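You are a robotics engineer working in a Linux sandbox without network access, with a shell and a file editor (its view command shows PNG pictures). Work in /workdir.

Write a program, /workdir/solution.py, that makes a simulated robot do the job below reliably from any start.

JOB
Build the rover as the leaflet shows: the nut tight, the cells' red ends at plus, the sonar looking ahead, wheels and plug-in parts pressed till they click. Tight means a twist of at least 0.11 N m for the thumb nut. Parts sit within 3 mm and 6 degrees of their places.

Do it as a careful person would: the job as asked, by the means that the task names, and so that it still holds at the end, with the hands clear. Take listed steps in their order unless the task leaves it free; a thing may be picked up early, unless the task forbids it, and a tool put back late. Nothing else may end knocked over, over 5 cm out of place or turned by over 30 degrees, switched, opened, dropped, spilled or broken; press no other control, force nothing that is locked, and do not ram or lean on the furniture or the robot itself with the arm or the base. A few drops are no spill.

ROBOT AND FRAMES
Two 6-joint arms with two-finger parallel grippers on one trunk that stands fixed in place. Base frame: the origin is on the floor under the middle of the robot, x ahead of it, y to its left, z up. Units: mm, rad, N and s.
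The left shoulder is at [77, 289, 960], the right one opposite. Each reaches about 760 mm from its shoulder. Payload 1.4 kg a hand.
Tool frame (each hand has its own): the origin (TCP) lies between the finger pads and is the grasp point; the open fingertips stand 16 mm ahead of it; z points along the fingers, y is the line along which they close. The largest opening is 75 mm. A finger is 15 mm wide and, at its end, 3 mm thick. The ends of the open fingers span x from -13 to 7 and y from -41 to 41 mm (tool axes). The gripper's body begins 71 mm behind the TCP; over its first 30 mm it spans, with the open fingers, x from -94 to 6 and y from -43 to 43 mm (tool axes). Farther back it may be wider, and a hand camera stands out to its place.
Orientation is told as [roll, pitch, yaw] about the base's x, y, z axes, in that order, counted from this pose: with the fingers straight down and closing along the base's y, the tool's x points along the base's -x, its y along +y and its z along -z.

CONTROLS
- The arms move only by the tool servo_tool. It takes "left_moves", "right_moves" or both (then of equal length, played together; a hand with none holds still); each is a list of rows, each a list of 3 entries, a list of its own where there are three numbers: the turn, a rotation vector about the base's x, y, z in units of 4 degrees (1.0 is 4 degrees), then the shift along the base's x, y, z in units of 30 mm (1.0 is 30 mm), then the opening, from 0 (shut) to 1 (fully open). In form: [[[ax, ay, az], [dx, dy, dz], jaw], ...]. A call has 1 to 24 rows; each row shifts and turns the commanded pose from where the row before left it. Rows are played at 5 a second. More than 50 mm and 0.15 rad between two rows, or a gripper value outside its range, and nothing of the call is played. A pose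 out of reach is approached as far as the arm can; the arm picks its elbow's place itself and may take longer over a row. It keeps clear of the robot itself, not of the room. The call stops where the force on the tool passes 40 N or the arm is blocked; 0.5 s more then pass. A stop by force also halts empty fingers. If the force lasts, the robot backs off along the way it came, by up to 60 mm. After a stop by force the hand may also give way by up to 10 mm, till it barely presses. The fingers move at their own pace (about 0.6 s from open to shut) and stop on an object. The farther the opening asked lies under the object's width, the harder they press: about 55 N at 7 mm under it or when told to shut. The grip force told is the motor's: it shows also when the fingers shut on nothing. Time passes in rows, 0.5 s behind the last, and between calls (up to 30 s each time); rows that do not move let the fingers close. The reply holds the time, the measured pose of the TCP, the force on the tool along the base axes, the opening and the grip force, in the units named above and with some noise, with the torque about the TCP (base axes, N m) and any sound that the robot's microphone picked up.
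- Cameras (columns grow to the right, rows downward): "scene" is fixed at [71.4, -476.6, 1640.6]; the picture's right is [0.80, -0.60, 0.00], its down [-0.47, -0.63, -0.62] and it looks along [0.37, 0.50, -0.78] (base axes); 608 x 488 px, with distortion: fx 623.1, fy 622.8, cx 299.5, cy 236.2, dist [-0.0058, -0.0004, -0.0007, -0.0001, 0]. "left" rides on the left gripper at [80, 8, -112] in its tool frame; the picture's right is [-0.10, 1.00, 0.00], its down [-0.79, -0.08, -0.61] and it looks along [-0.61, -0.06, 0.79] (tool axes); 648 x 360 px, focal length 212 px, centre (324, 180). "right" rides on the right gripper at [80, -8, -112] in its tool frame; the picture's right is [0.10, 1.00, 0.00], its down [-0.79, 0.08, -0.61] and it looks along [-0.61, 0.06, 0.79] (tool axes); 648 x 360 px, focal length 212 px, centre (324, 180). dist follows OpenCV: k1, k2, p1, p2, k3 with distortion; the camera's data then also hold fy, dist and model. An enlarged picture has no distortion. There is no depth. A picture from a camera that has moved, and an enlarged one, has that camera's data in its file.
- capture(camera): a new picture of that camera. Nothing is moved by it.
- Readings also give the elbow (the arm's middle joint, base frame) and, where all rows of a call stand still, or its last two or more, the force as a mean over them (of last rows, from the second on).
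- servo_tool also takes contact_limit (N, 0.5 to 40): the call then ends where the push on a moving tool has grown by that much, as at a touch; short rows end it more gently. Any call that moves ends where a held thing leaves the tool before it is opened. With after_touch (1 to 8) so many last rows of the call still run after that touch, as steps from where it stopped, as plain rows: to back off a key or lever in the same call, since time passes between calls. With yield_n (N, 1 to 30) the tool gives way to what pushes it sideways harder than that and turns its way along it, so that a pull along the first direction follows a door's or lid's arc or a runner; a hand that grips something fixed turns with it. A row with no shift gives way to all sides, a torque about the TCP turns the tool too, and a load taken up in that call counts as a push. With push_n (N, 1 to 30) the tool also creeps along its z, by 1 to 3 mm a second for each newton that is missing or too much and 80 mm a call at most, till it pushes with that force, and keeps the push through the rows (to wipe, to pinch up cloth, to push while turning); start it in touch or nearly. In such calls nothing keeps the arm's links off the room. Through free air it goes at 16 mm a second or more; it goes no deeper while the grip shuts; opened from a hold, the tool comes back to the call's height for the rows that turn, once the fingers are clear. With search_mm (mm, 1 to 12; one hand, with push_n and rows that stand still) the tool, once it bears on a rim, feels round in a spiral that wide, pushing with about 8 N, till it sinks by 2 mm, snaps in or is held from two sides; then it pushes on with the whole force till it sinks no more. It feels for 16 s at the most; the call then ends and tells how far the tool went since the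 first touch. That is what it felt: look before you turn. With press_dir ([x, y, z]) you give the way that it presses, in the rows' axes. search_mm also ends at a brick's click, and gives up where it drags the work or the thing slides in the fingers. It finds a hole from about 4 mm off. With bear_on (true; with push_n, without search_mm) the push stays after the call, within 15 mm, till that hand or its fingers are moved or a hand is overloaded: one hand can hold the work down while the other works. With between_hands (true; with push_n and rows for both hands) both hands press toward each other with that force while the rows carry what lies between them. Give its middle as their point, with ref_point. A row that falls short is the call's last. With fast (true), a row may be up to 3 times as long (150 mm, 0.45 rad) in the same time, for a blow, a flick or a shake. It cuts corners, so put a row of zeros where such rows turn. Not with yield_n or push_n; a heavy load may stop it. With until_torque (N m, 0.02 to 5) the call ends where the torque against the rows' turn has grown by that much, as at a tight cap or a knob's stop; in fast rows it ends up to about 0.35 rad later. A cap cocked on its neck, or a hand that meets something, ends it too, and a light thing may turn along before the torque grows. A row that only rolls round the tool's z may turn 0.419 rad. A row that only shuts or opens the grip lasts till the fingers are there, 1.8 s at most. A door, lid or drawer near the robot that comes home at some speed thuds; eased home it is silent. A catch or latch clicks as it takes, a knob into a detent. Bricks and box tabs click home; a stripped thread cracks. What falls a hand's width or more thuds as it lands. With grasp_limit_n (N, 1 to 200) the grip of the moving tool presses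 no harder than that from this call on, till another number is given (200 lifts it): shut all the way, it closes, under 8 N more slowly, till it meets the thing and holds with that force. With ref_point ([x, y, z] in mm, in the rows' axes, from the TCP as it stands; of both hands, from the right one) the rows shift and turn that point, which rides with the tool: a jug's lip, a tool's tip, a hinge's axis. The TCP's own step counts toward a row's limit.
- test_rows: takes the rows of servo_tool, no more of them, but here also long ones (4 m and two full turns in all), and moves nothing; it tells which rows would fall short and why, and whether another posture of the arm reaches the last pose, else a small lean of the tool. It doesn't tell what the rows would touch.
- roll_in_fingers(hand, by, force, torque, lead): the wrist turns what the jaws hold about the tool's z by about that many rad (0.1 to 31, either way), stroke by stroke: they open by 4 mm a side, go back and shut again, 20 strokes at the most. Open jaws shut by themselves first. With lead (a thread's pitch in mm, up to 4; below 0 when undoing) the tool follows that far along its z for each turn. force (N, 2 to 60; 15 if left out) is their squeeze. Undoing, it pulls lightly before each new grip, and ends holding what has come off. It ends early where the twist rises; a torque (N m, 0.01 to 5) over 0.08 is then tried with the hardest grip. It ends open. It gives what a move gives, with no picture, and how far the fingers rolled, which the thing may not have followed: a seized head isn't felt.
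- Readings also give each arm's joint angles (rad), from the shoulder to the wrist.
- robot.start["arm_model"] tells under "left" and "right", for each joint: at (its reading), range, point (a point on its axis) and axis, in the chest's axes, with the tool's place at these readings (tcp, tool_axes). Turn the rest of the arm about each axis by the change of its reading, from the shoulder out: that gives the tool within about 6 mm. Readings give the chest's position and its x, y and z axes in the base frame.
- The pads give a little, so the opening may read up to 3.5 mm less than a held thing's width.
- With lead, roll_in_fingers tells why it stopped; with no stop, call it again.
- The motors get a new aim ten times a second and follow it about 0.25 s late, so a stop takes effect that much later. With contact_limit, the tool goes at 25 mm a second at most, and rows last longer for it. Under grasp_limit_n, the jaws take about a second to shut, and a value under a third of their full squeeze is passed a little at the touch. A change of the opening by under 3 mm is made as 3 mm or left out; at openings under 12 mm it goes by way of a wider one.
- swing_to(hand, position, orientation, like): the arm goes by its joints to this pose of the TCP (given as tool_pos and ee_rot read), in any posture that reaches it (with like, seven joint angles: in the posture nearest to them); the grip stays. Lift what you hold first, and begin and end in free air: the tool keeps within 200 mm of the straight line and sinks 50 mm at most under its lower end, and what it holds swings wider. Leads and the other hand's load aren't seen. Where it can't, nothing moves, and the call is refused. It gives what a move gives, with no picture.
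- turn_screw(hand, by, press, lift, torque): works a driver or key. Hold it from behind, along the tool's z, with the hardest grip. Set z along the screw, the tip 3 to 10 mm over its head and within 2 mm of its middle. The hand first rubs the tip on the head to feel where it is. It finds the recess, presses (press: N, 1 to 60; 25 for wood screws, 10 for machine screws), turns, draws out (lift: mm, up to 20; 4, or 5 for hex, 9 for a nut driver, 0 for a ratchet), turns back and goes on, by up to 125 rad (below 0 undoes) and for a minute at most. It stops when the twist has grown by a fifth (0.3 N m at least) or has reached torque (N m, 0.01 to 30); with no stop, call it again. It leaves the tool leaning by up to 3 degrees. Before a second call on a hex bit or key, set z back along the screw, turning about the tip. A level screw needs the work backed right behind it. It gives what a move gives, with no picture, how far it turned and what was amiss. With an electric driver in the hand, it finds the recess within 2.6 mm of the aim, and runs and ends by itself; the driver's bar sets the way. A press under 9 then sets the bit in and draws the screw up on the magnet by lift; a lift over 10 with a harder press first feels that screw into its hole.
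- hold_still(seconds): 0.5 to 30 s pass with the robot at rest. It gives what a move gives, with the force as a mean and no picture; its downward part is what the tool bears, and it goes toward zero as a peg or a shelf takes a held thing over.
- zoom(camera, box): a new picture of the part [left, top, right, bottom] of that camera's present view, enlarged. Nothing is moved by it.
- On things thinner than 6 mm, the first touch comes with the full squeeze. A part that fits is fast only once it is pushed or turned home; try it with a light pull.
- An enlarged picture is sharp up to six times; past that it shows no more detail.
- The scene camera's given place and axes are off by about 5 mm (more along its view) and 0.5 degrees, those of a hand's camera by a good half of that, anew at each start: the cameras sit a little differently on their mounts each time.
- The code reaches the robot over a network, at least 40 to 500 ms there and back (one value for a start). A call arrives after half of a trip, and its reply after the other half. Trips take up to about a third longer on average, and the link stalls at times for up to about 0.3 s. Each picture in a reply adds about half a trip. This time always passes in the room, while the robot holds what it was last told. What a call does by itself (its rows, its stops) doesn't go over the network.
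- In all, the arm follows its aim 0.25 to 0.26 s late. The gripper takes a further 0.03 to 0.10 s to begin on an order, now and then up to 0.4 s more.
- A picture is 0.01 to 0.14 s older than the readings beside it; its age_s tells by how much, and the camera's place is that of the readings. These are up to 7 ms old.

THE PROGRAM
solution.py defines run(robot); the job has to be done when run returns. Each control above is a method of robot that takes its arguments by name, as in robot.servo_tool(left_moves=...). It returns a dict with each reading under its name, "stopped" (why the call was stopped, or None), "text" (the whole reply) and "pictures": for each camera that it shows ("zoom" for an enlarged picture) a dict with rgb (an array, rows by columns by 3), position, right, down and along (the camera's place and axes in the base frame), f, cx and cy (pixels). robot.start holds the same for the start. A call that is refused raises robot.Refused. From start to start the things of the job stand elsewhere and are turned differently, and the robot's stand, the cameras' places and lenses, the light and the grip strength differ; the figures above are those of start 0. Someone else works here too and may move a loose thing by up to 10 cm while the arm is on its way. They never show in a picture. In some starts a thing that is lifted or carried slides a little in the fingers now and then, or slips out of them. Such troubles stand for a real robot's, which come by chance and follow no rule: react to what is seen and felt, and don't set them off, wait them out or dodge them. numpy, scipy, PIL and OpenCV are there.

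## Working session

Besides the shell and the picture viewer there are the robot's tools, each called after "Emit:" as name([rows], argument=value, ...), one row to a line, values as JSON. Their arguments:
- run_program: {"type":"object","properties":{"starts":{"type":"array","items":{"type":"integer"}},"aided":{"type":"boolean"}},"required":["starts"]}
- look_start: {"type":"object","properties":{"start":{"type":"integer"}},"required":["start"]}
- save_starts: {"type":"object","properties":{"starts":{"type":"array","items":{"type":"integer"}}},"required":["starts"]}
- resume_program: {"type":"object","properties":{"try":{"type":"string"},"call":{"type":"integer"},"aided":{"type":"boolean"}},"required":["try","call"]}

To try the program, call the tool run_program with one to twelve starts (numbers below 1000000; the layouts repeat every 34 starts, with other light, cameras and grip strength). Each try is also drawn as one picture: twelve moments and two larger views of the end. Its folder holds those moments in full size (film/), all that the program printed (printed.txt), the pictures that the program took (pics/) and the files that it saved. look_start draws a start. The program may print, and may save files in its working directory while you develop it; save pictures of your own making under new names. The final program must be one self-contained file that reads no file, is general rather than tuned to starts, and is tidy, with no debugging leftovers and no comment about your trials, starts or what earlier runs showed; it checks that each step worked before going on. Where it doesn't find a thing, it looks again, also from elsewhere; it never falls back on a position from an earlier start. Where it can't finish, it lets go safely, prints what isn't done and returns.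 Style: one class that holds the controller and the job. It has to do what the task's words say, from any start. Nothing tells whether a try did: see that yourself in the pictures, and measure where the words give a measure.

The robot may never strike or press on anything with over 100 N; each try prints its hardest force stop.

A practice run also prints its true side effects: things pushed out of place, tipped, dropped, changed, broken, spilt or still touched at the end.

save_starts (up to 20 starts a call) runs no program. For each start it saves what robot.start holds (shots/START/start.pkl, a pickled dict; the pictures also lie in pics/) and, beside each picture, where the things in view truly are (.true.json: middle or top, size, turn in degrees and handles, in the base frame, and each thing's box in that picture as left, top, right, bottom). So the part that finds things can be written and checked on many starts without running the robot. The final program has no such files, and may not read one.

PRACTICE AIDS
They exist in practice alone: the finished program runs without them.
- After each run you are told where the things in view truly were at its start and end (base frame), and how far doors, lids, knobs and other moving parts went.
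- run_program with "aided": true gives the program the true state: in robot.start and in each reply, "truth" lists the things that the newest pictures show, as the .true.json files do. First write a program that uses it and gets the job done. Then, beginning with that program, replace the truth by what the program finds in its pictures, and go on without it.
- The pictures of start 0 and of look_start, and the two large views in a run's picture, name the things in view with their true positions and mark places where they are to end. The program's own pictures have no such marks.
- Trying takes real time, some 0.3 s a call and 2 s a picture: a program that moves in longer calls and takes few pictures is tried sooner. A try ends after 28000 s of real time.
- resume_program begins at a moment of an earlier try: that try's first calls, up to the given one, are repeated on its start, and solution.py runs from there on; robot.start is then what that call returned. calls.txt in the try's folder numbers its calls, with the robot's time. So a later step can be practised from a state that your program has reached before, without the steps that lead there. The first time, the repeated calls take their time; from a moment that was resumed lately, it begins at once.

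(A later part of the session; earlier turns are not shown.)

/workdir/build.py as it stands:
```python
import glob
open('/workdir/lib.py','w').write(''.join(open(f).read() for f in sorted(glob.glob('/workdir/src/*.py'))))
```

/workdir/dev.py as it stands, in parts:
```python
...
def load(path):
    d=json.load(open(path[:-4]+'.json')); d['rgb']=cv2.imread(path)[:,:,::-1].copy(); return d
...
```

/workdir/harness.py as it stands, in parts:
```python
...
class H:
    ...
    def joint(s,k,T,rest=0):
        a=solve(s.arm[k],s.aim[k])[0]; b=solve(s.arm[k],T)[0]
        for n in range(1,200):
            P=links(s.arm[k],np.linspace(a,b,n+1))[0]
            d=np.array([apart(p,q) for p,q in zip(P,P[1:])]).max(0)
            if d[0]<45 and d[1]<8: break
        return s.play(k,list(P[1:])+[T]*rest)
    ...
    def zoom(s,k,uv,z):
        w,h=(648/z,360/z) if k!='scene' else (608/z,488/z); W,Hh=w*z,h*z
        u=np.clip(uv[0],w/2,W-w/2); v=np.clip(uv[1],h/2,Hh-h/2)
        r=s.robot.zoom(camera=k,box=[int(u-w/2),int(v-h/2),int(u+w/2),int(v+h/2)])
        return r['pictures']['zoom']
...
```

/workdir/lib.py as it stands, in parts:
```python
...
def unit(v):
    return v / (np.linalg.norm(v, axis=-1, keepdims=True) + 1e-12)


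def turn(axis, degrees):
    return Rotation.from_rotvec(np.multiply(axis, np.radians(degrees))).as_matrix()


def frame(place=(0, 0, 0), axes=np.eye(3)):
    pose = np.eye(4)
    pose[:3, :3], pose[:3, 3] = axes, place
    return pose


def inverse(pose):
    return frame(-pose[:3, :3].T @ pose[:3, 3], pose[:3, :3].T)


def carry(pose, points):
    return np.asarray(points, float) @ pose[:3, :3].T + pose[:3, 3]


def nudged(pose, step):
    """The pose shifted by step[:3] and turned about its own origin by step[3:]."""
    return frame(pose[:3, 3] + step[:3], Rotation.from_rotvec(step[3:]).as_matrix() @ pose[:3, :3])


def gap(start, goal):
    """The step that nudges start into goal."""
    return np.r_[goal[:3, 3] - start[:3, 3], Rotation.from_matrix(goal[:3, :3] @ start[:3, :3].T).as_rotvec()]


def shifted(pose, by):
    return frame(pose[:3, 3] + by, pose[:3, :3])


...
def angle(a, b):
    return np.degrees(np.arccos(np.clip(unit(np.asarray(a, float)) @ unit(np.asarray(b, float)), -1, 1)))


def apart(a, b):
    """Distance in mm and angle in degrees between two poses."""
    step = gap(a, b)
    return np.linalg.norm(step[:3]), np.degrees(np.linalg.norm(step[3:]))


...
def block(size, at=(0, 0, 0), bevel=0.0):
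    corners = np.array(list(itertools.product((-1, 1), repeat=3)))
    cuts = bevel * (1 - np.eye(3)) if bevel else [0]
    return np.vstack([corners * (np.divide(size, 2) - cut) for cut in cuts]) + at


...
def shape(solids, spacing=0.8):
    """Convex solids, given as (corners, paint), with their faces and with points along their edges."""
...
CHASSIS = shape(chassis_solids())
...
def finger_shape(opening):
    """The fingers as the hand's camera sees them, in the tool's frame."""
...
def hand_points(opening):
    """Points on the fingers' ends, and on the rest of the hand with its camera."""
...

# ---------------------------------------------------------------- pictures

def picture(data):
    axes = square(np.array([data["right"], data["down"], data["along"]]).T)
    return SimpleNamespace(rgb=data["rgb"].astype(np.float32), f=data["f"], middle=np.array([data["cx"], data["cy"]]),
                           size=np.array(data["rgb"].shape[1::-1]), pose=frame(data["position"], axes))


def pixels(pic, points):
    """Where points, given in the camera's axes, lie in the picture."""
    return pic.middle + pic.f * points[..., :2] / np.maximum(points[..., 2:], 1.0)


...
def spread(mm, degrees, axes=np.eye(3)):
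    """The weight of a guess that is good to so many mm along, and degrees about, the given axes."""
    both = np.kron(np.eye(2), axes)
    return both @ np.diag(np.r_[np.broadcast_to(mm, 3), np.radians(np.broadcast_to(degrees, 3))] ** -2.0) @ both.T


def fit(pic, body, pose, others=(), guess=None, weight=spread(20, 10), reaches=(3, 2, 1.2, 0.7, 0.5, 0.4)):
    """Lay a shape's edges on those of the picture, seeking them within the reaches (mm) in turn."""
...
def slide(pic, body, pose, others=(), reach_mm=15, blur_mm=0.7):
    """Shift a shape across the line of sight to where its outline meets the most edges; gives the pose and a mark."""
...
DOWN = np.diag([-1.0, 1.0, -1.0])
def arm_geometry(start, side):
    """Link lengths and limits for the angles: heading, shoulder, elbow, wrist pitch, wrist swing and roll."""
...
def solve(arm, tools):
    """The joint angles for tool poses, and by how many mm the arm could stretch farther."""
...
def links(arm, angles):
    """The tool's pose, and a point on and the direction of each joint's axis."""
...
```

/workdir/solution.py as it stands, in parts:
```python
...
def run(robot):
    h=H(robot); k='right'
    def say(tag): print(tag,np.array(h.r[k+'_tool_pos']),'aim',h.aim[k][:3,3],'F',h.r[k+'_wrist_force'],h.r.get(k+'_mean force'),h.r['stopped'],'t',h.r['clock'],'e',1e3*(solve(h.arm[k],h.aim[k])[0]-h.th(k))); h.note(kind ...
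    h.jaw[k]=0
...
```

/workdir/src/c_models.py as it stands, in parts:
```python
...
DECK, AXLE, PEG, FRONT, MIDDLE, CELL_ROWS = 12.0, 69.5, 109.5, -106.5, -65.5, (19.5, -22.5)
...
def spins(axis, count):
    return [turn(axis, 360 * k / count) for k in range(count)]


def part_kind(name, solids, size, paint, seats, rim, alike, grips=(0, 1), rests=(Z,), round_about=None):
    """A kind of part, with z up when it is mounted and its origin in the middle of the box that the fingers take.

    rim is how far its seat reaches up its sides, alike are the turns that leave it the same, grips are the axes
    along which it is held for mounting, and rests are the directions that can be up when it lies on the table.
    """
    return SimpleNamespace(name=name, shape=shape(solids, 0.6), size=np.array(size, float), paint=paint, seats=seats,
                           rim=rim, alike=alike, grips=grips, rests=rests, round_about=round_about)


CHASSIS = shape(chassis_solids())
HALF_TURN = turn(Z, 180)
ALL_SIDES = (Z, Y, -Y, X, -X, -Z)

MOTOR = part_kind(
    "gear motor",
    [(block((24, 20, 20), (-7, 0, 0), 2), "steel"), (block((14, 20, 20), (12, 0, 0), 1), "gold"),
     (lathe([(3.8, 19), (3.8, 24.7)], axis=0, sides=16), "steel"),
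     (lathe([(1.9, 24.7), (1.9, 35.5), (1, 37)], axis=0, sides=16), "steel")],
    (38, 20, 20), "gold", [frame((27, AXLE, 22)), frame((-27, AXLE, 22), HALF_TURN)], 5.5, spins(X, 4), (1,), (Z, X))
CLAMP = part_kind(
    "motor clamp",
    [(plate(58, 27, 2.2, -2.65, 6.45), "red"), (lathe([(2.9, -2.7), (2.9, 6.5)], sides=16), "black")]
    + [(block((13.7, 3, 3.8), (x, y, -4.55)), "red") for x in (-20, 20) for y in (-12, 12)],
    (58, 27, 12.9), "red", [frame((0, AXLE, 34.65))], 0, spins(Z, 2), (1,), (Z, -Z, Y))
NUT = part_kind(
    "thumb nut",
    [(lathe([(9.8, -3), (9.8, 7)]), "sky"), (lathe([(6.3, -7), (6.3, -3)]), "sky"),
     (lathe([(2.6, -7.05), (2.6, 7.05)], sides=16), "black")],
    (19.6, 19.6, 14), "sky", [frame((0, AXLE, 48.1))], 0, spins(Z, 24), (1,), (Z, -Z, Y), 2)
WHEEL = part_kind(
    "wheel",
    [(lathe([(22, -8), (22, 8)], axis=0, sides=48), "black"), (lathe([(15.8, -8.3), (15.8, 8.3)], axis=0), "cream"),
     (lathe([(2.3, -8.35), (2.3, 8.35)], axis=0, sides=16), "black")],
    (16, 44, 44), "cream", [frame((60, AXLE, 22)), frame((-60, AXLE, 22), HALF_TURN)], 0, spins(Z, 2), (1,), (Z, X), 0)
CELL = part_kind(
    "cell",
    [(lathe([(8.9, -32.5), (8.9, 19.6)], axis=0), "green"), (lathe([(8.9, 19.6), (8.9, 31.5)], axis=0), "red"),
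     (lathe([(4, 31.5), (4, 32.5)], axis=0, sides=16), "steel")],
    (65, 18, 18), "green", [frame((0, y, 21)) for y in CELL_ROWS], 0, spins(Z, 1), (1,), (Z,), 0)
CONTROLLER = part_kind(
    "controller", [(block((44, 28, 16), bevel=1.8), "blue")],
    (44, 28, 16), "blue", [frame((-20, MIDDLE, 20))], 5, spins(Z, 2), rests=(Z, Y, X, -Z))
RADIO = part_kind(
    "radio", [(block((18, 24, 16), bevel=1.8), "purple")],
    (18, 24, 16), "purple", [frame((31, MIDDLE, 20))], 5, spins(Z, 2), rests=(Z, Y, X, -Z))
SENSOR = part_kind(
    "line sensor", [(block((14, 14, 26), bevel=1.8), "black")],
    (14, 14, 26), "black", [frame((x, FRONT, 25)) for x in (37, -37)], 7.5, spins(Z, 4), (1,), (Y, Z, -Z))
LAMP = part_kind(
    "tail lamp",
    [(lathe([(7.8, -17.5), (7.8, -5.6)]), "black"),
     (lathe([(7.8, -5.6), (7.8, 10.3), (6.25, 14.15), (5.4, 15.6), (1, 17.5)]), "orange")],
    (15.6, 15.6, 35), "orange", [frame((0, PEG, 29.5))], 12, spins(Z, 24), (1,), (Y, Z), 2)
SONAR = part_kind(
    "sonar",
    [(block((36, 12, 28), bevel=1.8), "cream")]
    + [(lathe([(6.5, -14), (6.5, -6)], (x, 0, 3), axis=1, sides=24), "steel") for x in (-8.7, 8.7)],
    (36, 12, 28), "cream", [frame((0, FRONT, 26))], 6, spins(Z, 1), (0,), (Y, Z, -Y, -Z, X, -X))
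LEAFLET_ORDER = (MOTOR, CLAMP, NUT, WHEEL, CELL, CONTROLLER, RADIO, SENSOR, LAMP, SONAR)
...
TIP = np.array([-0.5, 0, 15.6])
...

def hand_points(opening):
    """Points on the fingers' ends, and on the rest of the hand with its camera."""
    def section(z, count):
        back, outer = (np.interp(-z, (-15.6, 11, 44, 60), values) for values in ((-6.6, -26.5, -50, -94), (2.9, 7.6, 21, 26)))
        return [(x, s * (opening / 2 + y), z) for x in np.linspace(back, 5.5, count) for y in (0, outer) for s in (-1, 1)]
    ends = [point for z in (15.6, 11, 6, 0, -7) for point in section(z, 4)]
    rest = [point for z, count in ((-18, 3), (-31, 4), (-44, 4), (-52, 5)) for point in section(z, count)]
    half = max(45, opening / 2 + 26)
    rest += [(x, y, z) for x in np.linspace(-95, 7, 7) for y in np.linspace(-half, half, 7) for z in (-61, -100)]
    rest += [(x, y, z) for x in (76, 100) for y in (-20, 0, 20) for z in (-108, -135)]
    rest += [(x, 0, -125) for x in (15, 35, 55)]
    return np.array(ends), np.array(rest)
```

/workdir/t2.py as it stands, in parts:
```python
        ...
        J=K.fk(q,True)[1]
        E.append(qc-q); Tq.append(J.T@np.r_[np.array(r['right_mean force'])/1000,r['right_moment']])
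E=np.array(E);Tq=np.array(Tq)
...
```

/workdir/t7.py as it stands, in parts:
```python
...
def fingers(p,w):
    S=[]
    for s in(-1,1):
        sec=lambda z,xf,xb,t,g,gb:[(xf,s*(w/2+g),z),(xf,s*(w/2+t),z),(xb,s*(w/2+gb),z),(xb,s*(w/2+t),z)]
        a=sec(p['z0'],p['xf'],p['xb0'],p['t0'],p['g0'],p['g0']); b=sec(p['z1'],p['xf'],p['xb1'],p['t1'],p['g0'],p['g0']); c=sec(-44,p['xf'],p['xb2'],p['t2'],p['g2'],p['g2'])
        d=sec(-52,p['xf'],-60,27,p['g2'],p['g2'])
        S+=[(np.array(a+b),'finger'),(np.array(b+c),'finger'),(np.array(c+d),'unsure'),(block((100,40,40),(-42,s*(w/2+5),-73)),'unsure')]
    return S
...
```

```bash
cd /workdir && cat >> src/e_arm.py <<'E'


def bends(arm, angles, lag):
    """How each joint's true angle departs from its reading per unit of its offset, its slack and its sag."""
    elbow = arm.lengths[0] * np.sin(angles[1])
    wrist = elbow + arm.lengths[1] * np.sin(angles[1] + angles[2])
    sag = np.zeros((6, 2))
    sag[1, 0], sag[2, 1] = (wrist - 350) / 1000, (wrist - elbow - 200) / 1000
    return np.c_[np.eye(6), np.diag(np.tanh(lag / 0.003)), sag]


def read_tool(reading, side):
    return frame(reading[side + "_tool_pos"], Rotation.from_euler("xyz", reading[side + "_ee_rot"]).as_matrix() @ DOWN)


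# ---------------------------------------------------------------- the map of the table

CELL_MM, MAP_CORNER, MAP_SHAPE = 2.0, np.array([0.0, -800.0]), (500, 800)


def cells_of(points):
    return tuple(np.clip(((points[..., k] - MAP_CORNER[k]) / CELL_MM).astype(int), 0, MAP_SHAPE[k] - 1) for k in (0, 1))


def stamp(heights, body, pose):
    """Raise the map to the top of each of a shape's solids."""
    for corners in body.bodies:
        points = carry(pose, corners)
        outline = cv2.convexHull(((points[:, 1::-1] - MAP_CORNER[::-1]) / CELL_MM * 16 - 8).astype(np.int32))
        low = np.maximum(outline[:, 0].min(axis=0) // 16 - 1, 0)
        high = np.maximum(outline[:, 0].max(axis=0) // 16 + 2, 0)
        window = heights[low[1]:high[1], low[0]:high[0]]
        if window.size:
            mask = cv2.fillConvexPoly(np.zeros(window.shape, np.uint8), outline - 16 * low, 1, shift=4)
            window[mask > 0] = np.maximum(window[mask > 0], points[:, 2].max())


def grown(image, mm):
    n = 2 * round(mm / CELL_MM) + 1
    return cv2.dilate(image, cv2.getStructuringElement(cv2.MORPH_ELLIPSE, (n, n)))


def headroom(heights, poses, points):
    """How far the lowest of the points stays above the map, for each of the poses."""
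    placed = np.einsum("nij,pj->npi", poses[:, :3, :3], points, optimize=True) + poses[:, None, :3, 3]
    return (placed[..., 2] - heights[cells_of(placed)]).min(axis=1)
E
cat > src/f_motion.py <<'E'


# ---------------------------------------------------------------- the controller and the job

STIFFNESS = np.array([80e3, 80e3, 80e3, 10e3, 10e3, 10e3])
FRICTION = np.array([0.004, 0.018, 0.012, 0.011, 0.005, 0.006])
SLACK = np.array([-0.003, -0.0005, -0.0005, -0.0008, -0.0015, -0.0007])
FOLDED = np.array([0.0, -0.1, 1.75, 1.25, 0.0, 0.0])
FULL_OPENING = 75.0


class Setback(Exception):
    """A step that did not work and may be tried again."""


class RoverBuilder:
    """Builds the rover with two soft arms, steering by the cameras on the hands."""

    def __init__(self, robot):
        self.robot, self.reading, self.heard = robot, dict(robot.start), ""
        self.arms = [arm_geometry(robot.start, side) for side in ("left", "right")]
        for k, (arm, side) in enumerate(zip(self.arms, ("left", "right"))):
            arm.side, arm.joint_slots, arm.mount_slots = side, np.s_[20 * k:20 * k + 14], np.s_[20 * k + 14:20 * k + 20]
            arm.aim, arm.opening, arm.load = read_tool(robot.start, side), FULL_OPENING, None
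            arm.lens = picture(robot.start["pictures"][side])
            arm.mount = inverse(arm.aim) @ arm.lens.pose
            arm.lags = np.array([-FRICTION, FRICTION])
            arm.home = FOLDED + (np.sign(arm.root[1]) * 0.75, 0, 0, 0, 0, 0)
        # What is learnt on the way: each arm's joint and camera errors, then the chassis's place and heading.
        self.learnt = np.r_[np.tile(np.r_[np.zeros(6), SLACK, 0.036, 0.045, np.zeros(6)], 2), np.zeros(4)]
        arm_doubt = np.r_[[0.05] * 6, [0.0012] * 6, 0.04, 0.04, [3] * 3, [0.005] * 3]
        self.doubt = np.diag(np.r_[arm_doubt, arm_doubt, 100, 100, 100, 1] ** 2)
        self.chassis, self.parts = np.eye(4), []
        self.ground, self.bare = np.zeros(MAP_SHAPE, np.float32), np.zeros(MAP_SHAPE, bool)

    # ------------------------------------------------------------ where the hands are

    def motors(self, arm):
        return solve(arm, read_tool(self.reading, arm.side))[0]

    def lag(self, arm):
        return solve(arm, arm.aim)[0] - self.motors(arm)

    def bend(self, arm, angles, lag=np.zeros(6)):
        return bends(arm, angles, lag) @ self.learnt[arm.joint_slots]

    def joints(self, arm):
        """The true joint angles."""
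        motors = self.motors(arm)
        return motors + self.bend(arm, motors, self.lag(arm))

    def tool(self, arm):
        return links(arm, self.joints(arm))[0]

    def mount(self, arm):
        return nudged(arm.mount, self.learnt[arm.mount_slots])

    def width(self, arm):
        return self.reading[arm.side + "_width"]

    def force(self, arm):
        return np.array(self.reading.get(arm.side + "_mean force", self.reading[arm.side + "_wrist_force"]))

    def table(self):
        return self.learnt[42]

    def feasible(self, arm, tools):
        """The true joint angles for tool poses, and how many rad they keep from the joints' ends and full stretch."""
        angles = solve(arm, tools)[0]
        motors = angles - self.learnt[arm.joint_slots][:6]
        room = np.minimum(motors - arm.limits[:, 0], arm.limits[:, 1] - motors).min(axis=-1)
        return angles, np.minimum(room, np.minimum(motors[..., 2], angles[..., 2]) - 0.25)

    # ------------------------------------------------------------ moving

    def note(self, reply):
        self.reading = reply
        self.heard += reply["text"].lower()

    def send(self, commands, still=0):
        """Play equally long lists of joint commands, given as (arm, list) pairs, and then rows that stand still."""
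        rows = {}
        for arm, angles in commands:
            aims = [arm.aim, *links(arm, angles)[0]] if len(angles) else [arm.aim]
            rows[arm.side] = [gap(a, b) for a, b in zip(aims, aims[1:])] + [np.zeros(6)] * still
        steps = np.array(list(rows.values()))
        sizes = np.maximum(np.linalg.norm(steps[..., :3], axis=-1) / 48, np.linalg.norm(steps[..., 3:], axis=-1) / 0.145)
        cuts = np.maximum(1, np.ceil(sizes.max(axis=0))).astype(int)
        steps = np.repeat(steps / cuts[:, None], cuts, axis=1)
        for first in range(0, steps.shape[1], 24):
            moves = {}
            for (arm, _), part in zip(commands, steps[:, first:first + 24]):
                moves[arm.side + "_moves"] = [[(s[3:] / np.radians(4)).tolist(), (s[:3] / 30).tolist(),
                                               arm.opening / FULL_OPENING] for s in part]
                arm.aim = functools.reduce(nudged, part, arm.aim)
            self.note(self.robot.servo_tool(**moves))
            if self.reading["stopped"]:
                self.halted([arm for arm, _ in commands])

    def halted(self, arms):
        reason = self.reading["stopped"]
        for arm in arms:
            self.free(arm)
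        raise Setback(reason)

    def free(self, arm):
        """After a call that leaves the commanded pose unknown: rise into free air and command a known one."""
        for _ in range(4):
            low = read_tool(self.reading, arm.side)[2, 3]
            rise = [[[0, 0, 0], [0, 0, 0.5], arm.opening / FULL_OPENING]] * 4
            self.note(self.robot.servo_tool(**{arm.side + "_moves": rise}))
            if read_tool(self.reading, arm.side)[2, 3] > low + 30:
                break
        self.swing(arm, self.motors(arm))

    def swing(self, arm, motors):
        aim = links(arm, motors)[0]
        orientation = Rotation.from_matrix(aim[:3, :3] @ DOWN).as_euler("xyz")
        self.note(self.robot.swing_to(hand=arm.side, position=aim[:3, 3].tolist(), orientation=orientation.tolist()))
        arm.aim = aim

    def commands(self, arm, path):
        """Commands that take the joints along a path of true angles, leading each by what its friction needs."""
        here, lag, result = self.joints(arm), self.lag(arm), []
        for angles in path:
            moving = np.abs(angles - here) > 0.0008
            lag = np.where(moving, np.where(angles > here, arm.lags[1], arm.lags[0]), lag)
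            here = np.where(moving, angles, here)
            result.append(here - self.bend(arm, here, lag) + lag)
        return result

    def straight(self, arm, goal, step):
        """True joint angles along the straight way to a tool pose, at most step mm apart."""
        start = self.tool(arm)
        way = gap(start, goal)
        n = int(max(np.linalg.norm(way[:3]) / step, np.linalg.norm(way[3:]) / 0.1)) + 1
        return solve(arm, np.array([nudged(start, way * (k + 1) / n) for k in range(n)]))[0]

    def follow(self, arm, path, still=2, touching=False):
        """Take the joints along a path; in free air, learn from where they stop how far they trail their commands."""
        before = np.vstack([self.joints(arm), path])[-4:]
        self.send([(arm, self.commands(arm, path))], still)
        if still and not touching:
            last, lag = before[-1] - before[0], self.lag(arm)
            for j in np.flatnonzero(np.abs(last) > 0.0008):
                way = int(last[j] > 0)
                middle = (2 * way - 1) * FRICTION[j]
                arm.lags[way, j] = np.clip(lag[j], middle - 0.03, middle + 0.03)

    def glide(self, arm, goal, step=12, still=2, touching=False):
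        self.follow(arm, self.straight(arm, goal, step), still, touching)

    def settle(self, arm, goal, mm=0.7, step=12):
        """Go straight to a tool pose and correct what the joints' friction leaves."""
        for _ in range(7):
            miss = gap(self.tool(arm), goal)
            if np.hypot(*miss[:2]) < mm and abs(miss[2]) < 1.5 * mm and np.linalg.norm(miss[3:]) < 0.012 * mm:
                return
            self.glide(arm, goal, step)

    def grip(self, arm, opening):
        still = 3 if abs(opening - self.width(arm)) < 15 else 5
        arm.opening = float(np.clip(opening, 0, FULL_OPENING))
        self.send([(arm, [])], still)

    def joint_path(self, arm, corners):
        """Joint angles through the corners, spaced so that each is one row from the last."""
        path = []
        for a, b in zip(corners, corners[1:]):
            tools = links(arm, np.linspace(a, b, 9))[0]
            mm, degrees = np.max([apart(p, q) for p, q in zip(tools, tools[1:])], axis=0) * 8
            path += list(np.linspace(a, b, int(max(mm / 40, degrees / 7.5)) + 2)[1:])
        return np.array(path)

    def travel(self, arm, goal, still=2):
        """Go through free air to true joint angles, drawing the arm up and in as far as the things on the way need."""
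        for other in self.arms:
            if other is not arm and np.abs(self.joints(other) - other.home).max() > 0.15:
                self.route(other, other.home, 0)
        self.route(arm, goal, still)

    def route(self, arm, goal, still):
        start, heights = self.joints(arm), grown(self.heights(), 14)
        points = np.vstack(hand_points(max(arm.opening, self.width(arm))))
        if arm.load:
            points = np.vstack([points, carry(arm.load.held, arm.load.kind.shape.corners[::3])])

        def room(path):
            tools, joints, _ = links(arm, path)
            wrists = joints[:, 3:5] - 60 * Z
            return np.minimum(headroom(heights, tools, points), (wrists[..., 2] - heights[cells_of(wrists)]).min(axis=1))

        def drawn(angles, share):
            return angles + share * (FOLDED - angles) * (0, 1, 1, 1, share, 0)

        enough, best = min(20, room(np.array([start, goal])).min() - 2), None
        for share in (0, 0.1, 0.2, 0.35, 0.5, 0.75, 1):
            path = self.joint_path(arm, [start, drawn(start, share), drawn(goal, share), goal] if share else [start, goal])
            rooms = room(np.vstack([path, (path[1:] + path[:-1]) / 2]))
            mark = min(rooms.min() - enough, np.percentile(rooms, 40) - (20 if len(path) > 4 else enough))
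            if best is None or mark > best[0]:
                best = mark, path
            if mark >= 0:
                break
        self.follow(arm, best[1], still)

    def lift(self, arm, mm):
        """Rise straight up, as far toward mm as the arm reaches."""
        tool = self.tool(arm)
        goals = np.array([shifted(tool, h * Z) for h in np.linspace(mm, 0.25 * mm, 4)])
        self.glide(arm, goals[np.argmax(self.feasible(arm, goals)[1] > -0.05)], 10, 0)

    def pushing(self, arm, angles, point, force):
        """What to add to the commands for the hand to push with a force at a point."""
        _, joints, axes = links(arm, angles)
        return np.cross(axes, point - joints) @ force / STIFFNESS

    def heights(self, without=None):
        """A map of how high things stand."""
        heights = self.ground + np.float32(self.table())
        stamp(heights, CHASSIS, self.chassis)
        for part in self.parts:
            if part is not without and not any(arm.load is part for arm in self.arms):
                stamp(heights, part.kind.shape, self.pose_of(part))
        return heights

    def pose_of(self, part):
        return part.pose if part.seat is None else self.chassis @ part.seat
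E
cat > src/g_see.py <<'E'

    # ------------------------------------------------------------ looking

    def photo(self, arm, point, span):
        """An enlarged picture that shows about span mm round a point."""
        camera = self.tool(arm) @ self.mount(arm)
        local = carry(inverse(camera), point)
        half = arm.lens.size / 2 / np.clip(arm.lens.size[1] * local[2] / (arm.lens.f * span), 1, 6)
        middle = np.clip(pixels(arm.lens, local), half, arm.lens.size - half)
        return self.snap(arm, np.r_[middle - half, middle + half])

    def snap(self, arm, box):
        reply = self.robot.zoom(camera=arm.side, box=[int(round(side)) for side in box])
        self.reading = {**self.reading, **reply}
        pic = picture(reply["pictures"]["zoom"])
        pic.arm, pic.motors, pic.lag = arm, self.motors(arm), self.lag(arm)
        pic.fingers = finger_shape(round(self.width(arm) + (1.5 if arm.load else 0), 1))
        self.place_camera(pic)
        return pic

    def place_camera(self, pic):
        pic.joints = pic.motors + self.bend(pic.arm, pic.motors, pic.lag)
        pic.tool = links(pic.arm, pic.joints)[0]
        pic.pose = pic.tool @ self.mount(pic.arm)

    def scenery(self, pic, without=None):
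        """All known things but one, with their poses in the camera's axes."""
        things = [(pic.fingers, pic.tool)] + ([] if without is CHASSIS else [(CHASSIS, self.chassis)])
        for part in self.parts:
            if part is not without:
                holder = next((arm for arm in self.arms if arm.load is part), None)
                things.append((part.kind.shape, self.tool(holder) @ part.held if holder else self.pose_of(part)))
        return [(body, inverse(pic.pose) @ pose) for body, pose in things]

    def match(self, pic, body, pose, others, mm, degrees, axes=np.eye(3), seek=0.0):
        """Fit a shape that is guessed to within so many mm and degrees; seek is how far off in the picture it may be."""
        guess = inverse(pic.pose) @ pose
        start = slide(pic, body, guess, others, seek)[0] if seek else guess
        result = fit(pic, body, start, others, guess, spread(mm, degrees, pic.pose[:3, :3].T @ axes))
        result.local, result.pose = result.pose, pic.pose @ result.pose
        return result

    def update(self, residual, noise):
        """Kalman step on what is learnt; residual() gives what a measurement misses by, and the slopes of that."""
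        prior = self.learnt.copy()
        for _ in range(4):
            miss, slopes_ = residual()
            miss, total = miss + slopes_ @ (self.learnt - prior), slopes_ @ self.doubt @ slopes_.T + noise
            gain = np.linalg.solve(total, slopes_ @ self.doubt).T
            self.learnt = prior + gain @ miss
        if miss @ np.linalg.solve(total, miss) > 45:
            self.learnt = prior
            return False
        self.doubt -= gain @ total @ gain.T
        return True

    def learn_mount(self, arm):
        """Find where the camera sits on the hand from the outline of the fingers."""
        for _ in range(2):
            pic = self.photo(arm, carry(self.tool(arm), (0, 0, -12)), 85)
            seen = self.match(pic, pic.fingers, pic.tool, [], 4, 0.4, seek=9)
            if seen.score > 0.55:
                break
        else:
            return False
        mount, axes = inverse(seen.local), self.mount(arm)[:3, :3]
        lever = np.kron(np.eye(2), axes)
        lever[:3, 3:] = np.cross(axes.T, mount[:3, 3]).T
        noise = lever @ np.linalg.inv(seen.weight + spread(10, 2)) @ lever.T + np.linalg.inv(spread(0.2, 0.05))
        return self.update(lambda: (gap(self.mount(arm), mount), np.eye(44)[arm.mount_slots]), noise)

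    def loosen_chassis(self, mm, degrees):
        self.doubt[[40, 41, 43], [40, 41, 43]] += np.array([mm, mm, np.radians(degrees)]) ** 2

    def learn_from_chassis(self, pic, seen):
        """The chassis lies flat on the table, so each sight of it tells how the arm's readings err."""
        arm = pic.arm

        def joint_slopes(point):
            _, joints, axes = links(arm, pic.joints)
            return np.vstack([np.cross(axes, point - joints).T, axes.T])

        def residual():
            self.place_camera(pic)
            pose, slopes_, axes = pic.pose @ seen.local, np.zeros((6, 44)), pic.tool[:3, :3]
            slopes_[:, arm.joint_slots] = joint_slopes(pose[:3, 3]) @ bends(arm, pic.motors, pic.lag)
            slopes_[:, arm.mount_slots] = np.block([[axes, np.cross(axes.T, pose[:3, 3] - pic.pose[:3, 3]).T],
                                                    [np.zeros((3, 3)), axes]])
            slopes_[[0, 1, 2, 5], [40, 41, 42, 43]] = -1
            return gap(pose, frame(self.learnt[40:43], turn(Z, np.degrees(self.learnt[43])))), slopes_

        both, wobble = np.kron(np.eye(2), pic.pose[:3, :3]), 0.0012 * joint_slopes(seen.pose[:3, 3])
        noise = both @ np.linalg.inv(seen.weight / 2 + spread(50, 20)) @ both.T + wobble @ wobble.T
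        noise += np.linalg.inv(spread(0.2, 0.05))
        if not self.update(residual, noise):
            self.loosen_chassis(100, 60)
            self.update(residual, noise)
        self.place_camera(pic)
        self.chassis = pic.pose @ seen.local

    def see_chassis(self, pic, mm=3.0, degrees=1.0):
        others = self.scenery(pic, CHASSIS)
        seen = self.match(pic, CHASSIS, self.chassis, others, mm, degrees, seek=2.5 * mm)
        if seen.score > 0.6 and seen.count > 150:
            self.learn_from_chassis(pic, seen)
            return True
        return False

    def viewpoint(self, arm, eye, target, roll=0.0, above=20.0):
        """The tool pose that puts the camera at eye, with the target so many degrees above the picture's middle."""
        along = unit(target - eye)
        right = unit(np.cross(Z, along * (1, 1, 0) + 0.2 * unit((target - arm.root) * (1, 1, 0))))
        right = unit(right - along * (right @ along))
        axes = np.array([right, np.cross(along, right), along]).T @ turn(Z, roll) @ turn(X, -above)
        return frame(eye, axes) @ inverse(self.mount(arm))

    def calibrate(self, arm):
        """Look at the chassis in postures that differ in every joint, keeping near the trunk and high."""
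        side, target, seen = np.sign(arm.root[1]), self.chassis[:3, 3], 0
        for x, y, z, roll, above in ((230, 130, 1090, 0, 20), (170, 20, 1000, 35, 25), (330, 60, 1130, -35, 25),
                                     (260, 300, 1020, -45, 25), (200, 260, 1180, 40, 20), (300, -60, 1040, 0, 28)):
            eye = np.array([x, side * y + 0.5 * target[1], z])
            tools = np.array([self.viewpoint(arm, eye, target, side * roll * k, above) for k in (1, 0.5, 0)])
            angles, room = self.feasible(arm, tools)
            if room.max() > 0.1:
                self.travel(arm, angles[np.argmax(room > 0.1)], 3)
                rough = np.sqrt(self.doubt[arm.joint_slots, arm.joint_slots][3, 3]) * 400 + 3
                seen += self.see_chassis(self.photo(arm, self.chassis[:3, 3], 260), rough, rough / 4)
                print(arm.side, room.round(2), seen, rough, self.learnt[40:].round(2), (self.learnt[arm.joint_slots] * 1e3).round(1))
        return seen
E
python3 build.py && python3 - <<'E'
import sys; sys.path.insert(0,'/workdir')
from lib import *
import pickle
np.set_printoptions(precision=2,suppress=True,linewidth=200)
class R: start=pickle.load(open('/workdir/shots/13/start.pkl','rb'))
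b=RoverBuilder(R); arm=b.arms[0]; print(arm.limits.T); print(links(arm,arm.home)[0]); print(b.motors(arm))
for target in (np.array([383,-10,740.]),np.array([507,52,740.]),np.array([343,-136,740.]),np.array([501,201,740.])):
  for x, y, z, roll, above in ((230, 130, 1090, 0, 20), (170, 20, 1000, 35, 25), (330, 60, 1130, -35, 25),(260, 300, 1020, -45, 25), (200, 260, 1180, 40, 20), (300, -60, 1040, 0, 28)):
    T=b.viewpoint(arm,np.array([x,y+.5*target[1],z]),target,roll,above); a,r=b.feasible(arm,T); P=carry(T,np.vstack(hand_points(75))); print(T[:3,3],T[:3,2],a,round(r,2),P.min(0),P.max(0))
E
```

```text
[[-3.02 -1.54 -0.21 -1.3  -1.54 -2.06]
 [ 2.58  2.06  2.81  1.78  1.54  2.06]]
[[ -0.71  -0.68   0.18 250.08]
 [ -0.66   0.73   0.16 476.98]
 [ -0.24  -0.    -0.97 958.94]
 [  0.     0.     0.     1.  ]]
[0.5  0.1  1.48 1.57 0.01 0.49]
[306.85  56.4  998.47] [ 0.16 -0.14 -0.98] [-0.77  0.25  1.21  1.46  0.01 -0.13] 0.32 [194.04 -40.88 981.38] [ 409.35  149.31 1117.68]
[276.78 -33.9  927.92] [ 0.51  0.09 -0.86] [-1.16  0.52  1.18  1.31  0.52 -0.43] 0.47 [ 129.93 -152.57  896.87] [ 344.02   37.23 1070.24]
[ 399.07   23.24 1015.06] [-0.08 -0.11 -0.99] [-0.59  1.    0.    2.14 -0.14 -0.45] -0.37 [306.65 -45.31 994.13] [ 509.43   98.16 1157.89]
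[342.22 198.83 965.4 ] [ 0.09 -0.66 -0.74] [ 0.    0.12  1.64  1.26 -0.72  0.28] 0.51 [229.81 158.03 927.94] [ 447.48  323.12 1105.88]
[ 237.82  153.91 1094.33] [ 0.36 -0.2  -0.91] [-0.91 -0.3   1.41  1.64  0.17  0.59] 0.14 [ 142.15   64.88 1065.13] [ 281.45  280.37 1229.22]
[390.56 -38.55 939.56] [ 0.1   0.16 -0.98] [-0.78  1.14  0.    2.04  0.18 -1.01] -0.27 [ 275.96 -117.02  918.18] [ 490.96   32.87 1065.05]
[ 339.35  113.56 1017.67] [ 0.36 -0.13 -0.92] [-0.6   0.06  1.38  1.32  0.1  -0.29] 0.45 [ 196.13   36.17 1000.32] [ 419.8   188.94 1147.68]
[296.7   14.33 956.02] [ 0.66  0.15 -0.73] [-1.13  0.32  1.4   1.22  0.73 -0.56] 0.55 [ 132.6  -103.23  923.76] [ 340.27   66.85 1106.47]
[ 429.24   94.12 1034.73] [ 0.21 -0.15 -0.97] [-0.41  0.52  0.71  1.65 -0.06 -0.82] 0.12 [ 302.85   43.25 1009.94] [ 525.77  204.87 1159.32]
[371.97 261.05 972.74] [ 0.34 -0.62 -0.71] [ 0.23  0.07  1.69  1.12 -0.75  0.12] 0.65 [230.47 219.38 934.74] [ 447.29  384.37 1114.84]
[ 272.41  197.05 1103.62] [ 0.47 -0.12 -0.87] [-0.69 -0.32  1.41  1.59  0.21  0.52] 0.19 [ 159.64   92.22 1072.87] [ 326.66  311.59 1243.89]
[416.65   3.05 976.68] [ 0.41  0.2  -0.89] [-0.77  0.74  0.58  1.65  0.45 -1.06] 0.12 [269.71 -78.72 957.97] [ 493.44   76.57 1112.39]
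[ 283.59  -31.1  1003.68] [ 0.13 -0.23 -0.96] [-0.96  0.43  0.95  1.49 -0.03 -0.02] 0.28 [ 193.09 -127.91  985.85] [ 381.54   89.73 1127.19]
[ 250.57 -128.92  922.86] [ 0.47 -0.08 -0.88] [-1.29  0.77  0.78  1.36  0.44 -0.2 ] 0.41 [ 129.02 -238.15  892.76] [ 312.15  -23.25 1062.74]
[ 375.69  -79.9  1021.68] [-0.14 -0.17 -0.98] [-0.79  1.04  0.    2.07 -0.22 -0.18] -0.3 [ 297.77 -174.74  997.42] [ 502.77   16.94 1159.23]
[325.98 120.11 974.  ] [-0.01 -0.71 -0.7 ] [-0.24  0.11  1.64  1.16 -0.77  0.16] 0.62 [229.27  81.98 935.85] [ 440.36  262.68 1116.16]
[ 218.99   81.71 1099.6 ] [ 0.34 -0.31 -0.89] [-1.14 -0.19  1.32  1.57  0.18  0.57] 0.21 [ 112.64    7.82 1069.46] [ 262.63  218.79 1237.72]
[ 365.05 -168.24  925.38] [ 0.01  0.08 -1.  ] [-0.98  1.24  0.    1.96  0.05 -0.43] -0.25 [ 268.41 -279.41  906.83] [ 478.8  -107.25 1064.73]
[ 343.51  217.05 1013.03] [ 0.34 -0.03 -0.94] [-0.29 -0.06  1.51  1.34  0.07 -0.24] 0.43 [202.57 153.18 995.65] [ 413.83  283.8  1140.95]
[300.86 117.77 956.89] [ 0.62  0.29 -0.73] [-0.96  0.08  1.69  1.22  0.74 -0.63] 0.56 [137.36  -0.98 924.78] [ 343.59  160.22 1107.49]
[ 417.71  206.66 1034.26] [ 0.24 -0.05 -0.97] [-0.15  0.26  1.07  1.56 -0.01 -0.94] 0.22 [ 302.63  126.69 1010.18] [ 512.01  323.47 1158.88]
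[377.03 356.34 962.18] [ 0.38 -0.53 -0.76] [ 0.49  0.22  1.53  1.28 -0.7   0.26] 0.49 [232.3  314.08 924.98] [ 445.15  485.78 1101.74]
[ 282.54  287.38 1097.36] [ 0.43 -0.02 -0.9 ] [-0.26 -0.37  1.44  1.63  0.09  0.74] 0.15 [ 159.08  174.45 1067.93] [ 351.6   384.01 1234.12]
[404.32 111.89 985.13] [ 0.39  0.34 -0.86] [-0.62  0.39  1.1   1.51  0.53 -1.22] 0.26 [270.     0.44 967.01] [ 485.39  188.85 1122.61]
```

```bash
cd /workdir && python3 - <<'E'
s=open('src/g_see.py').read()
s=s[:s.index('    def viewpoint(')]
s+='''    def viewpoints(self, arm, target, near, far, count=4000):
        """Joint angles and camera poses, drawn at random, from which a point is seen clear of the fingers."""
        draw = self.random.uniform
        axes = Rotation.from_euler("ZYX", draw((-180, -50, -20), (180, 50, 20), (count, 3)), degrees=True).as_matrix() @ DOWN
        mount = self.mount(arm)
        sight = np.einsum("nij,nj->ni", axes @ mount[:3, :3], unit(draw((-0.3, -0.55, 1), (0.3, -0.3, 1), (count, 3))))
        tools = np.tile(np.eye(4), (count, 1, 1))
        tools[:, :3, :3], tools[:, :3, 3] = axes, target - sight * draw(near, far, (count, 1)) - axes @ mount[:3, 3]
        angles, room = self.feasible(arm, tools)
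        good = (room > 0.2) & (sight[:, 2] < -0.3) & (tools[:, 0, 3] > 200) & (np.abs(angles[:, 0]) < 1.15)
        good[good] = headroom(grown(self.heights(), 20), tools[good], np.vstack(hand_points(FULL_OPENING))) > 30
        return angles[good], tools[good] @ mount

    def calibrate(self, arm, views=6):
        """Look at the chassis in postures that differ in every joint."""
        taken, seen = [], 0
        for _ in range(views + 4):
            angles, cameras = self.viewpoints(arm, self.chassis[:3, 3], 220, 420)
            steep = unit(cameras[:, :3, 3] - self.chassis[:3, 3])[:, 2] > 0.55
            novelty = np.min([np.linalg.norm((angles - old) * (1, 1.5, 1, 1.5, 1.5, 0.6), axis=1) for old in taken]
                             or [-np.linalg.norm(angles - FOLDED, axis=1)], axis=0)
            taken.append(angles[np.argmax(np.minimum(novelty, 1.2) + 9 * steep - 0.2 * np.abs(angles - self.joints(arm)).max(axis=1))])
            self.travel(arm, taken[-1], 3)
            rough = np.sqrt(self.doubt[arm.joint_slots, arm.joint_slots][3, 3]) * 400 + 3
            seen += self.see_chassis(self.photo(arm, self.chassis[:3, 3], 260), rough, rough / 4)
            if seen == views:
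                break
        return seen >= 3
'''
open('src/g_see.py','w').write(s)
s=open('src/f_motion.py').read()
s=s.replace("self.chassis, self.parts = np.eye(4), []","self.chassis, self.parts, self.random = np.eye(4), [], np.random.default_rng(0)")
open('src/f_motion.py','w').write(s)
s=open('src/e_arm.py').read()
s=s.replace('''    return (placed[..., 2] - heights[cells_of(placed)]).min(axis=1)''','''    return (placed[..., 2] - heights[cells_of(placed)]).min(axis=1, initial=np.inf)''')
s+='''

# ---------------------------------------------------------------- ways to hold a part


def upward(pose):
    """The part's own axis that points most nearly up."""
    k = np.argmax(np.abs(pose[2, :3]))
    return np.eye(3)[k] * np.sign(pose[2, k])


def lowest(kind, up):
    return (kind.shape.corners @ up).min()


def tidied(kind, pose):
    """Of the poses in which a part looks the same, one with a side up that is listed for its kind."""
    axes = pose[:3, :3]
    if kind.round_about is not None and abs(axes[2, kind.round_about]) < 0.7:
        axis = np.eye(3)[kind.round_about]
        up = next(rest for rest in kind.rests if rest @ axis == 0)
        axes = axes @ turn(axis, np.degrees(np.arctan2(np.cross(up, axes[2]) @ axis, up @ axes[2])))
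    options = [frame(pose[:3, 3], axes @ alike) for alike in kind.alike]
    return next((p for rest in kind.rests for p in options if upward(p) @ rest > 0.5), options[0])


def variants(kind, pose):
    """The poses in which a part looks the same and has the same side up."""
    up = upward(pose)
    return np.array([pose @ frame(axes=alike) for alike in kind.alike if up @ alike @ up > 0.999])


def lying(kind, up, place, heading):
    """The pose of a part that rests with one of its axes up."""
    other = np.roll(np.abs(up), 1)
    return frame(place - lowest(kind, up) * Z, turn(Z, heading) @ np.array([other, np.cross(up, other), up]))


def holds(kind, first_up, second_up, seating):
    """Tool poses in a part's frame, with the width held, that suit it with the one and with the other side up."""
    result = []
    for k in kind.grips if seating else kind.table_grips:
        across = np.eye(3)[k]
        if across @ first_up or across @ second_up:
            continue
        for degrees in range(-54, 55, 3 if first_up @ second_up == 0 else 6):
            z = turn(across, degrees) @ -first_up
            tilts = angle(z, -first_up), angle(z, -second_up)
            if tilts[1] > (25 if seating else 55):
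                continue
            tip = z * kind.depth
            for up, tilt, rim in zip((first_up, second_up), tilts, (0, kind.rim * seating)):
                tip = tip + up * max(0, lowest(kind, up) + rim + 2 + 6 * np.sin(np.radians(tilt)) - tip @ up)
            for y in (across, -across):
                pose = frame(tip, np.array([np.cross(y, z), y, z]).T) @ frame(-TIP)
                result.append(SimpleNamespace(pose=pose, width=kind.size[k], tilts=tilts))
    return result
'''
open('src/e_arm.py','w').write(s)

s=open('src/c_models.py').read()
a=s.index('def part_kind'); b=s.index('CHASSIS = ')
s=s[:a]+'''def part_kind(name, solids, size, paint, seats, alike, rests, rim=0.0, grips=(1,), table_grips=(0, 1, 2), depth=6.0,
              round_about=None):
    """A kind of part, with z up when it is mounted and its origin in the middle of the box that the fingers take.

    alike are the turns that leave it the same, rests the axes that can be up when it lies on the table, and rim is
    how far its seat reaches up its sides. It is held along one of grips for mounting, else along one of table_grips,
    with the fingertips up to depth past its middle.
    """
    return SimpleNamespace(name=name, shape=shape(solids, 0.6), size=np.array(size, float), paint=paint, seats=seats,
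                           alike=alike, rests=rests, rim=rim, grips=grips, table_grips=table_grips, depth=depth,
                           round_about=round_about)


'''+s[b:]
s=s.replace('''5.5, spins(X, 4), (1,), (Z, X))''','''spins(X, 4), (Z, X),
    rim=5.5, table_grips=(1, 2))''')
s=s.replace('''[frame((0, AXLE, 34.65))], 0, spins(Z, 2), (1,), (Z, -Z, Y))''','''[frame((0, AXLE, 34.65))], spins(Z, 2), (Z, Y, -Z, X), depth=3)''')
s=s.replace('''[frame((0, AXLE, 48.1))], 0, spins(Z, 24), (1,), (Z, -Z, Y), 2)''','''[frame((0, AXLE, 48.1))], spins(Z, 24), (Z, Y, -Z), table_grips=(0, 1), depth=3,
    round_about=2)''')
s=s.replace(''' 0, spins(Z, 2), (1,), (Z, X), 0)''','''
    [spin @ flip for spin in spins(X, 24) for flip in spins(Z, 2)], (Z, X), round_about=0)''')
s=s.replace('''0, spins(Z, 1), (1,), (Z,), 0)''','''spins(X, 24), (Z, X, -X), depth=5,
    round_about=0)''')
s=s.replace('''[frame((-20, MIDDLE, 20))], 5, spins(Z, 2), rests=(Z, Y, X, -Z))''','''[frame((-20, MIDDLE, 20))], spins(Z, 2), (Z, Y, X, -Z), rim=5, grips=(0, 1))''')
s=s.replace('''[frame((31, MIDDLE, 20))], 5, spins(Z, 2), rests=(Z, Y, X, -Z))''','''[frame((31, MIDDLE, 20))], spins(Z, 2), (Z, Y, X, -Z), rim=5, grips=(0, 1))''')
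s=s.replace('''7.5, spins(Z, 4), (1,), (Y, Z, -Z))''','''spins(Z, 4), (Y, Z, -Z), rim=7.5,
    depth=3)''')
s=s.replace('''[frame((0, PEG, 29.5))], 12, spins(Z, 24), (1,), (Y, Z), 2)''','''[frame((0, PEG, 29.5))], spins(Z, 24), (Y, Z), depth=3, round_about=2)''')
s=s.replace('''6, spins(Z, 1), (0,), (Y, Z, -Y, -Z, X, -X))''','''spins(Z, 1), (Y, Z, -Y, -Z, X, -X), rim=6, grips=(0,),
    table_grips=(0, 2), depth=3)''')
s=s.replace('ALL_SIDES = (Z, Y, -Y, X, -X, -Z)\n','')
s=s.replace('def hand_points(','@functools.lru_cache(maxsize=64)\ndef hand_points(')
open('src/c_models.py','w').write(s)
E
cat > src/h_plan.py <<'E'

    # ------------------------------------------------------------ planning

    def obstacles(self, without):
        heights = self.heights(without)
        return SimpleNamespace(close=grown(heights, 2), near=grown(heights, 6), wide=grown(heights, 14))

    def costs(self, arm, tools, opening, obstacles):
        """How awkward each tool pose is to come down to; endless where it is out of reach or meets something."""
        angles, room = self.feasible(arm, tools)
        above = tools.copy()
        above[:, 2, 3] += 30
        room = np.minimum(room, self.feasible(arm, above)[1] + 0.1)
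        good = np.flatnonzero((room > 0.1) & (np.abs(angles[:, 0]) < 1.3) & (tools[:, 0, 3] > 180))
        ends, rest = hand_points(opening)
        good = good[headroom(obstacles.close, tools[good], ends) > 1]
        good = good[headroom(obstacles.near, tools[good], rest) > 4]
        wrists = links(arm, angles[good])[1][:, 3:5] - 60 * Z
        good = good[(wrists[..., 2] > obstacles.wide[cells_of(wrists)]).all(axis=1)]
        tight = ((headroom(obstacles.near, tools[good], ends) < 1) * 0.5
                 + np.clip(1 - headroom(obstacles.wide, tools[good], rest) / 15, 0, 1))
        costs = np.full(len(tools), np.inf)
        costs[good] = tight + 4 * np.maximum(0, 0.4 - room[good]) + 0.1 * np.abs(angles[good, 5])
        return costs

    def free_spots(self, part, obstacles, count=16):
        """Places on bare table, well apart, where a part can be put down between two grips."""
        bare = self.bare & (obstacles.close < self.table() + 1)
        room = cv2.distanceTransform(bare.astype(np.uint8), cv2.DIST_L2, 3) * CELL_MM
        places = np.moveaxis(np.indices(MAP_SHAPE), 0, -1) * CELL_MM + MAP_CORNER
        reach = np.min([np.linalg.norm(places - arm.root[:2], axis=-1) for arm in self.arms], axis=0)
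        merit = (np.minimum(room, 70) - 0.5 * np.maximum(0, np.abs(reach - 360) - 80)
                 - 0.1 * np.linalg.norm(places - self.chassis[:2, 3], axis=-1))
        merit[room < np.linalg.norm(part.kind.shape.corners, axis=1).max() + 14] = -np.inf
        spots = []
        while len(spots) < count and np.isfinite(merit.max()):
            best = np.unravel_index(merit.argmax(), MAP_SHAPE)
            spots.append((np.r_[places[best], self.table()], (70 - merit[best]) / 60))
            merit[np.linalg.norm(places - places[best], axis=-1) < 45] = -np.inf
        return spots

    def best_moves(self, kind, starts, goals, goal_costs, seating, obstacles, arms):
        """For each start pose, the cheapest way to take the part and bring it to one of the goal poses."""
        takes, puts = (np.array([variants(kind, pose) for pose in poses]) for poses in (starts, goals))
        if not seating:
            puts = puts[:, :1]
        goal_costs, puts = np.repeat(goal_costs, puts.shape[1]), puts.reshape(-1, 4, 4)
        totals, moves = np.full(len(starts), np.inf), [None] * len(starts)
        for hold, arm in itertools.product(holds(kind, upward(starts[0]), upward(goals[0]), seating), arms):
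            tools = takes @ hold.pose
            take = self.costs(arm, tools.reshape(-1, 4, 4), hold.width + 8, obstacles).reshape(takes.shape[:2])
            if np.isinf(take.min()):
                continue
            put = self.costs(arm, puts @ hold.pose, hold.width + 6, obstacles) + goal_costs
            tilting = (hold.tilts[0] / 45) ** 2 + (hold.tilts[1] / (14 if seating else 45)) ** 2
            cost = take.min(axis=1) + put.min() + tilting + hold.width / 100
            for k in np.flatnonzero(cost < totals):
                totals[k], moves[k] = cost[k], SimpleNamespace(
                    arm=arm, hold=hold, start=takes[k, take[k].argmin()], goal=puts[put.argmin()], seating=seating)
        return totals, moves

    def plan(self, part, seats):
        """The first move of the shortest series that brings a part to a seat, putting it down on the way if need be."""
        kind, obstacles = part.kind, self.obstacles(part)
        spots = functools.lru_cache(None)(lambda: self.free_spots(part, obstacles))

        def onward(starts, stops):
            goals, costs = staged(stops) if stops else (np.array([self.chassis @ seat for seat in seats]), np.zeros(len(seats)))
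            if not len(goals) or (not stops and upward(starts[0])[2] != 1):
                return np.full(len(starts), np.inf), [None] * len(starts)
            return self.best_moves(kind, starts, goals, costs, not stops, obstacles, self.arms)

        @functools.lru_cache(None)
        def staged(stops):
            up = kind.rests[stops[0]]
            turns = len(variants(kind, lying(kind, up, np.zeros(3), 0)))
            headings = np.arange(0, 360, 20)
            poses = np.array([lying(kind, up, spot, heading) for spot, _ in spots() for heading in headings])
            if not len(poses):
                return poses, np.zeros(0)
            distinct = max(1, len(headings) // turns) if len(headings) % turns == 0 or turns > len(headings) else len(headings)
            costs = onward(poses.reshape(len(spots()), -1, 4, 4)[:, :distinct].reshape(-1, 4, 4), stops[1:])[0]
            costs = np.tile(costs.reshape(-1, distinct), len(headings) // distinct) + [[cost] for _, cost in spots()]
            return poses[np.isfinite(costs.ravel())], costs[np.isfinite(costs)]

        upright = next(k for k, rest in enumerate(kind.rests) if rest[2] == 1)
        best = np.inf, None
        for length in range(4):
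            for stops in itertools.product(range(len(kind.rests)), repeat=length):
                ups = [upward(part.pose), *(kind.rests[k] for k in stops)]
                if (not stops or stops[-1] == upright) and all(a @ b >= 0 for a, b in zip(ups, ups[1:])):
                    (cost,), (move,) = onward(part.pose[None], stops)
                    if cost + 3 * length < best[0]:
                        best = cost + 3 * length, move
            if best[0] < 3 * length + 5:
                break
        return best[1]
E
python3 build.py && cat > t8.py <<'E'
from lib import *
import pickle,json,time,sys
np.set_printoptions(precision=2,suppress=True,linewidth=200)
NAMES={'gear motor':MOTOR,'motor clamp':CLAMP,'thumb nut':NUT,'rover wheel':WHEEL,'round cell':CELL,'rover controller':CONTROLLER,'radio module':RADIO,'line sensor':SENSOR,'sonar module':SONAR,'tail lamp':LAMP}
def truth_pose(t):
    k=NAMES[t['name']]; R=turn(Z,t['yaw'])
    if k in(SENSOR,SONAR,LAMP): R=R@turn(X,90)
    if k in (MOTOR,WHEEL): R=R@turn(Z,-90) 
    mid=(k.shape.corners.max(0)+k.shape.corners.min(0))/2
    return frame(np.array(t['centre'])-R@mid,R)
if __name__=='__main__':
  import dev
  for s in (13,):
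    L=pickle.load(open(f'runs/008_start{s}/log.pkl','rb')); out=pickle.load(open('tmp/parts.pkl','rb'))
    for n in NAMES:
        E=[e for e in L if e['kind']==n]
        for e,(p,T) in zip(E,out[n][1]):
            W=p.pose@T; print(n,e['truth']['yaw'],e['truth']['tilt'],[round(np.degrees(np.arctan2(W[1,k],W[0,k]))) if abs(W[2,k])<.7 else 'up' for k in range(3)])
E
python3 t8.py
```

```text
gear motor -78.0 90 [-80, 10, 'up']
gear motor -78.0 90 [101, -170, 'up']
gear motor -106.0 90 [-111, -21, 'up']
gear motor -106.0 90 [-110, -20, 'up']
motor clamp -66.0 0 [112, -158, 'up']
motor clamp -66.0 0 [-68, 22, 'up']
thumb nut 53.0 0 [30, 120, 'up']
thumb nut 53.0 0 [47, 137, 'up']
rover wheel 179.0 90 [-93, -3, 'up']
rover wheel 179.0 90 [-93, -3, 'up']
rover wheel 179.0 90 [-94, -4, 'up']
rover wheel 179.0 90 [-94, -4, 'up']
round cell -91.0 9 [-92, -2, 'up']
round cell -91.0 9 [86, 176, 'up']
round cell -91.0 9 [-93, -3, 'up']
round cell -91.0 9 [-93, -3, 'up']
rover controller -90.0 0 [89, 179, 'up']
rover controller -90.0 0 [89, 179, 'up']
radio module -67.0 0 [107, -163, 'up']
radio module -67.0 0 [108, -162, 'up']
line sensor -5.0 90 [18, 'up', -72]
line sensor -5.0 90 [-161, 'up', 109]
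line sensor -3.0 90 [84, 'up', -6]
line sensor -3.0 90 [84, 'up', -7]
sonar module 74.0 90 [69, 'up', -21]
sonar module 74.0 90 [69, 'up', -21]
tail lamp 95.0 90 [-180, 'up', 90]
tail lamp 95.0 90 [-180, 'up', 90]
```

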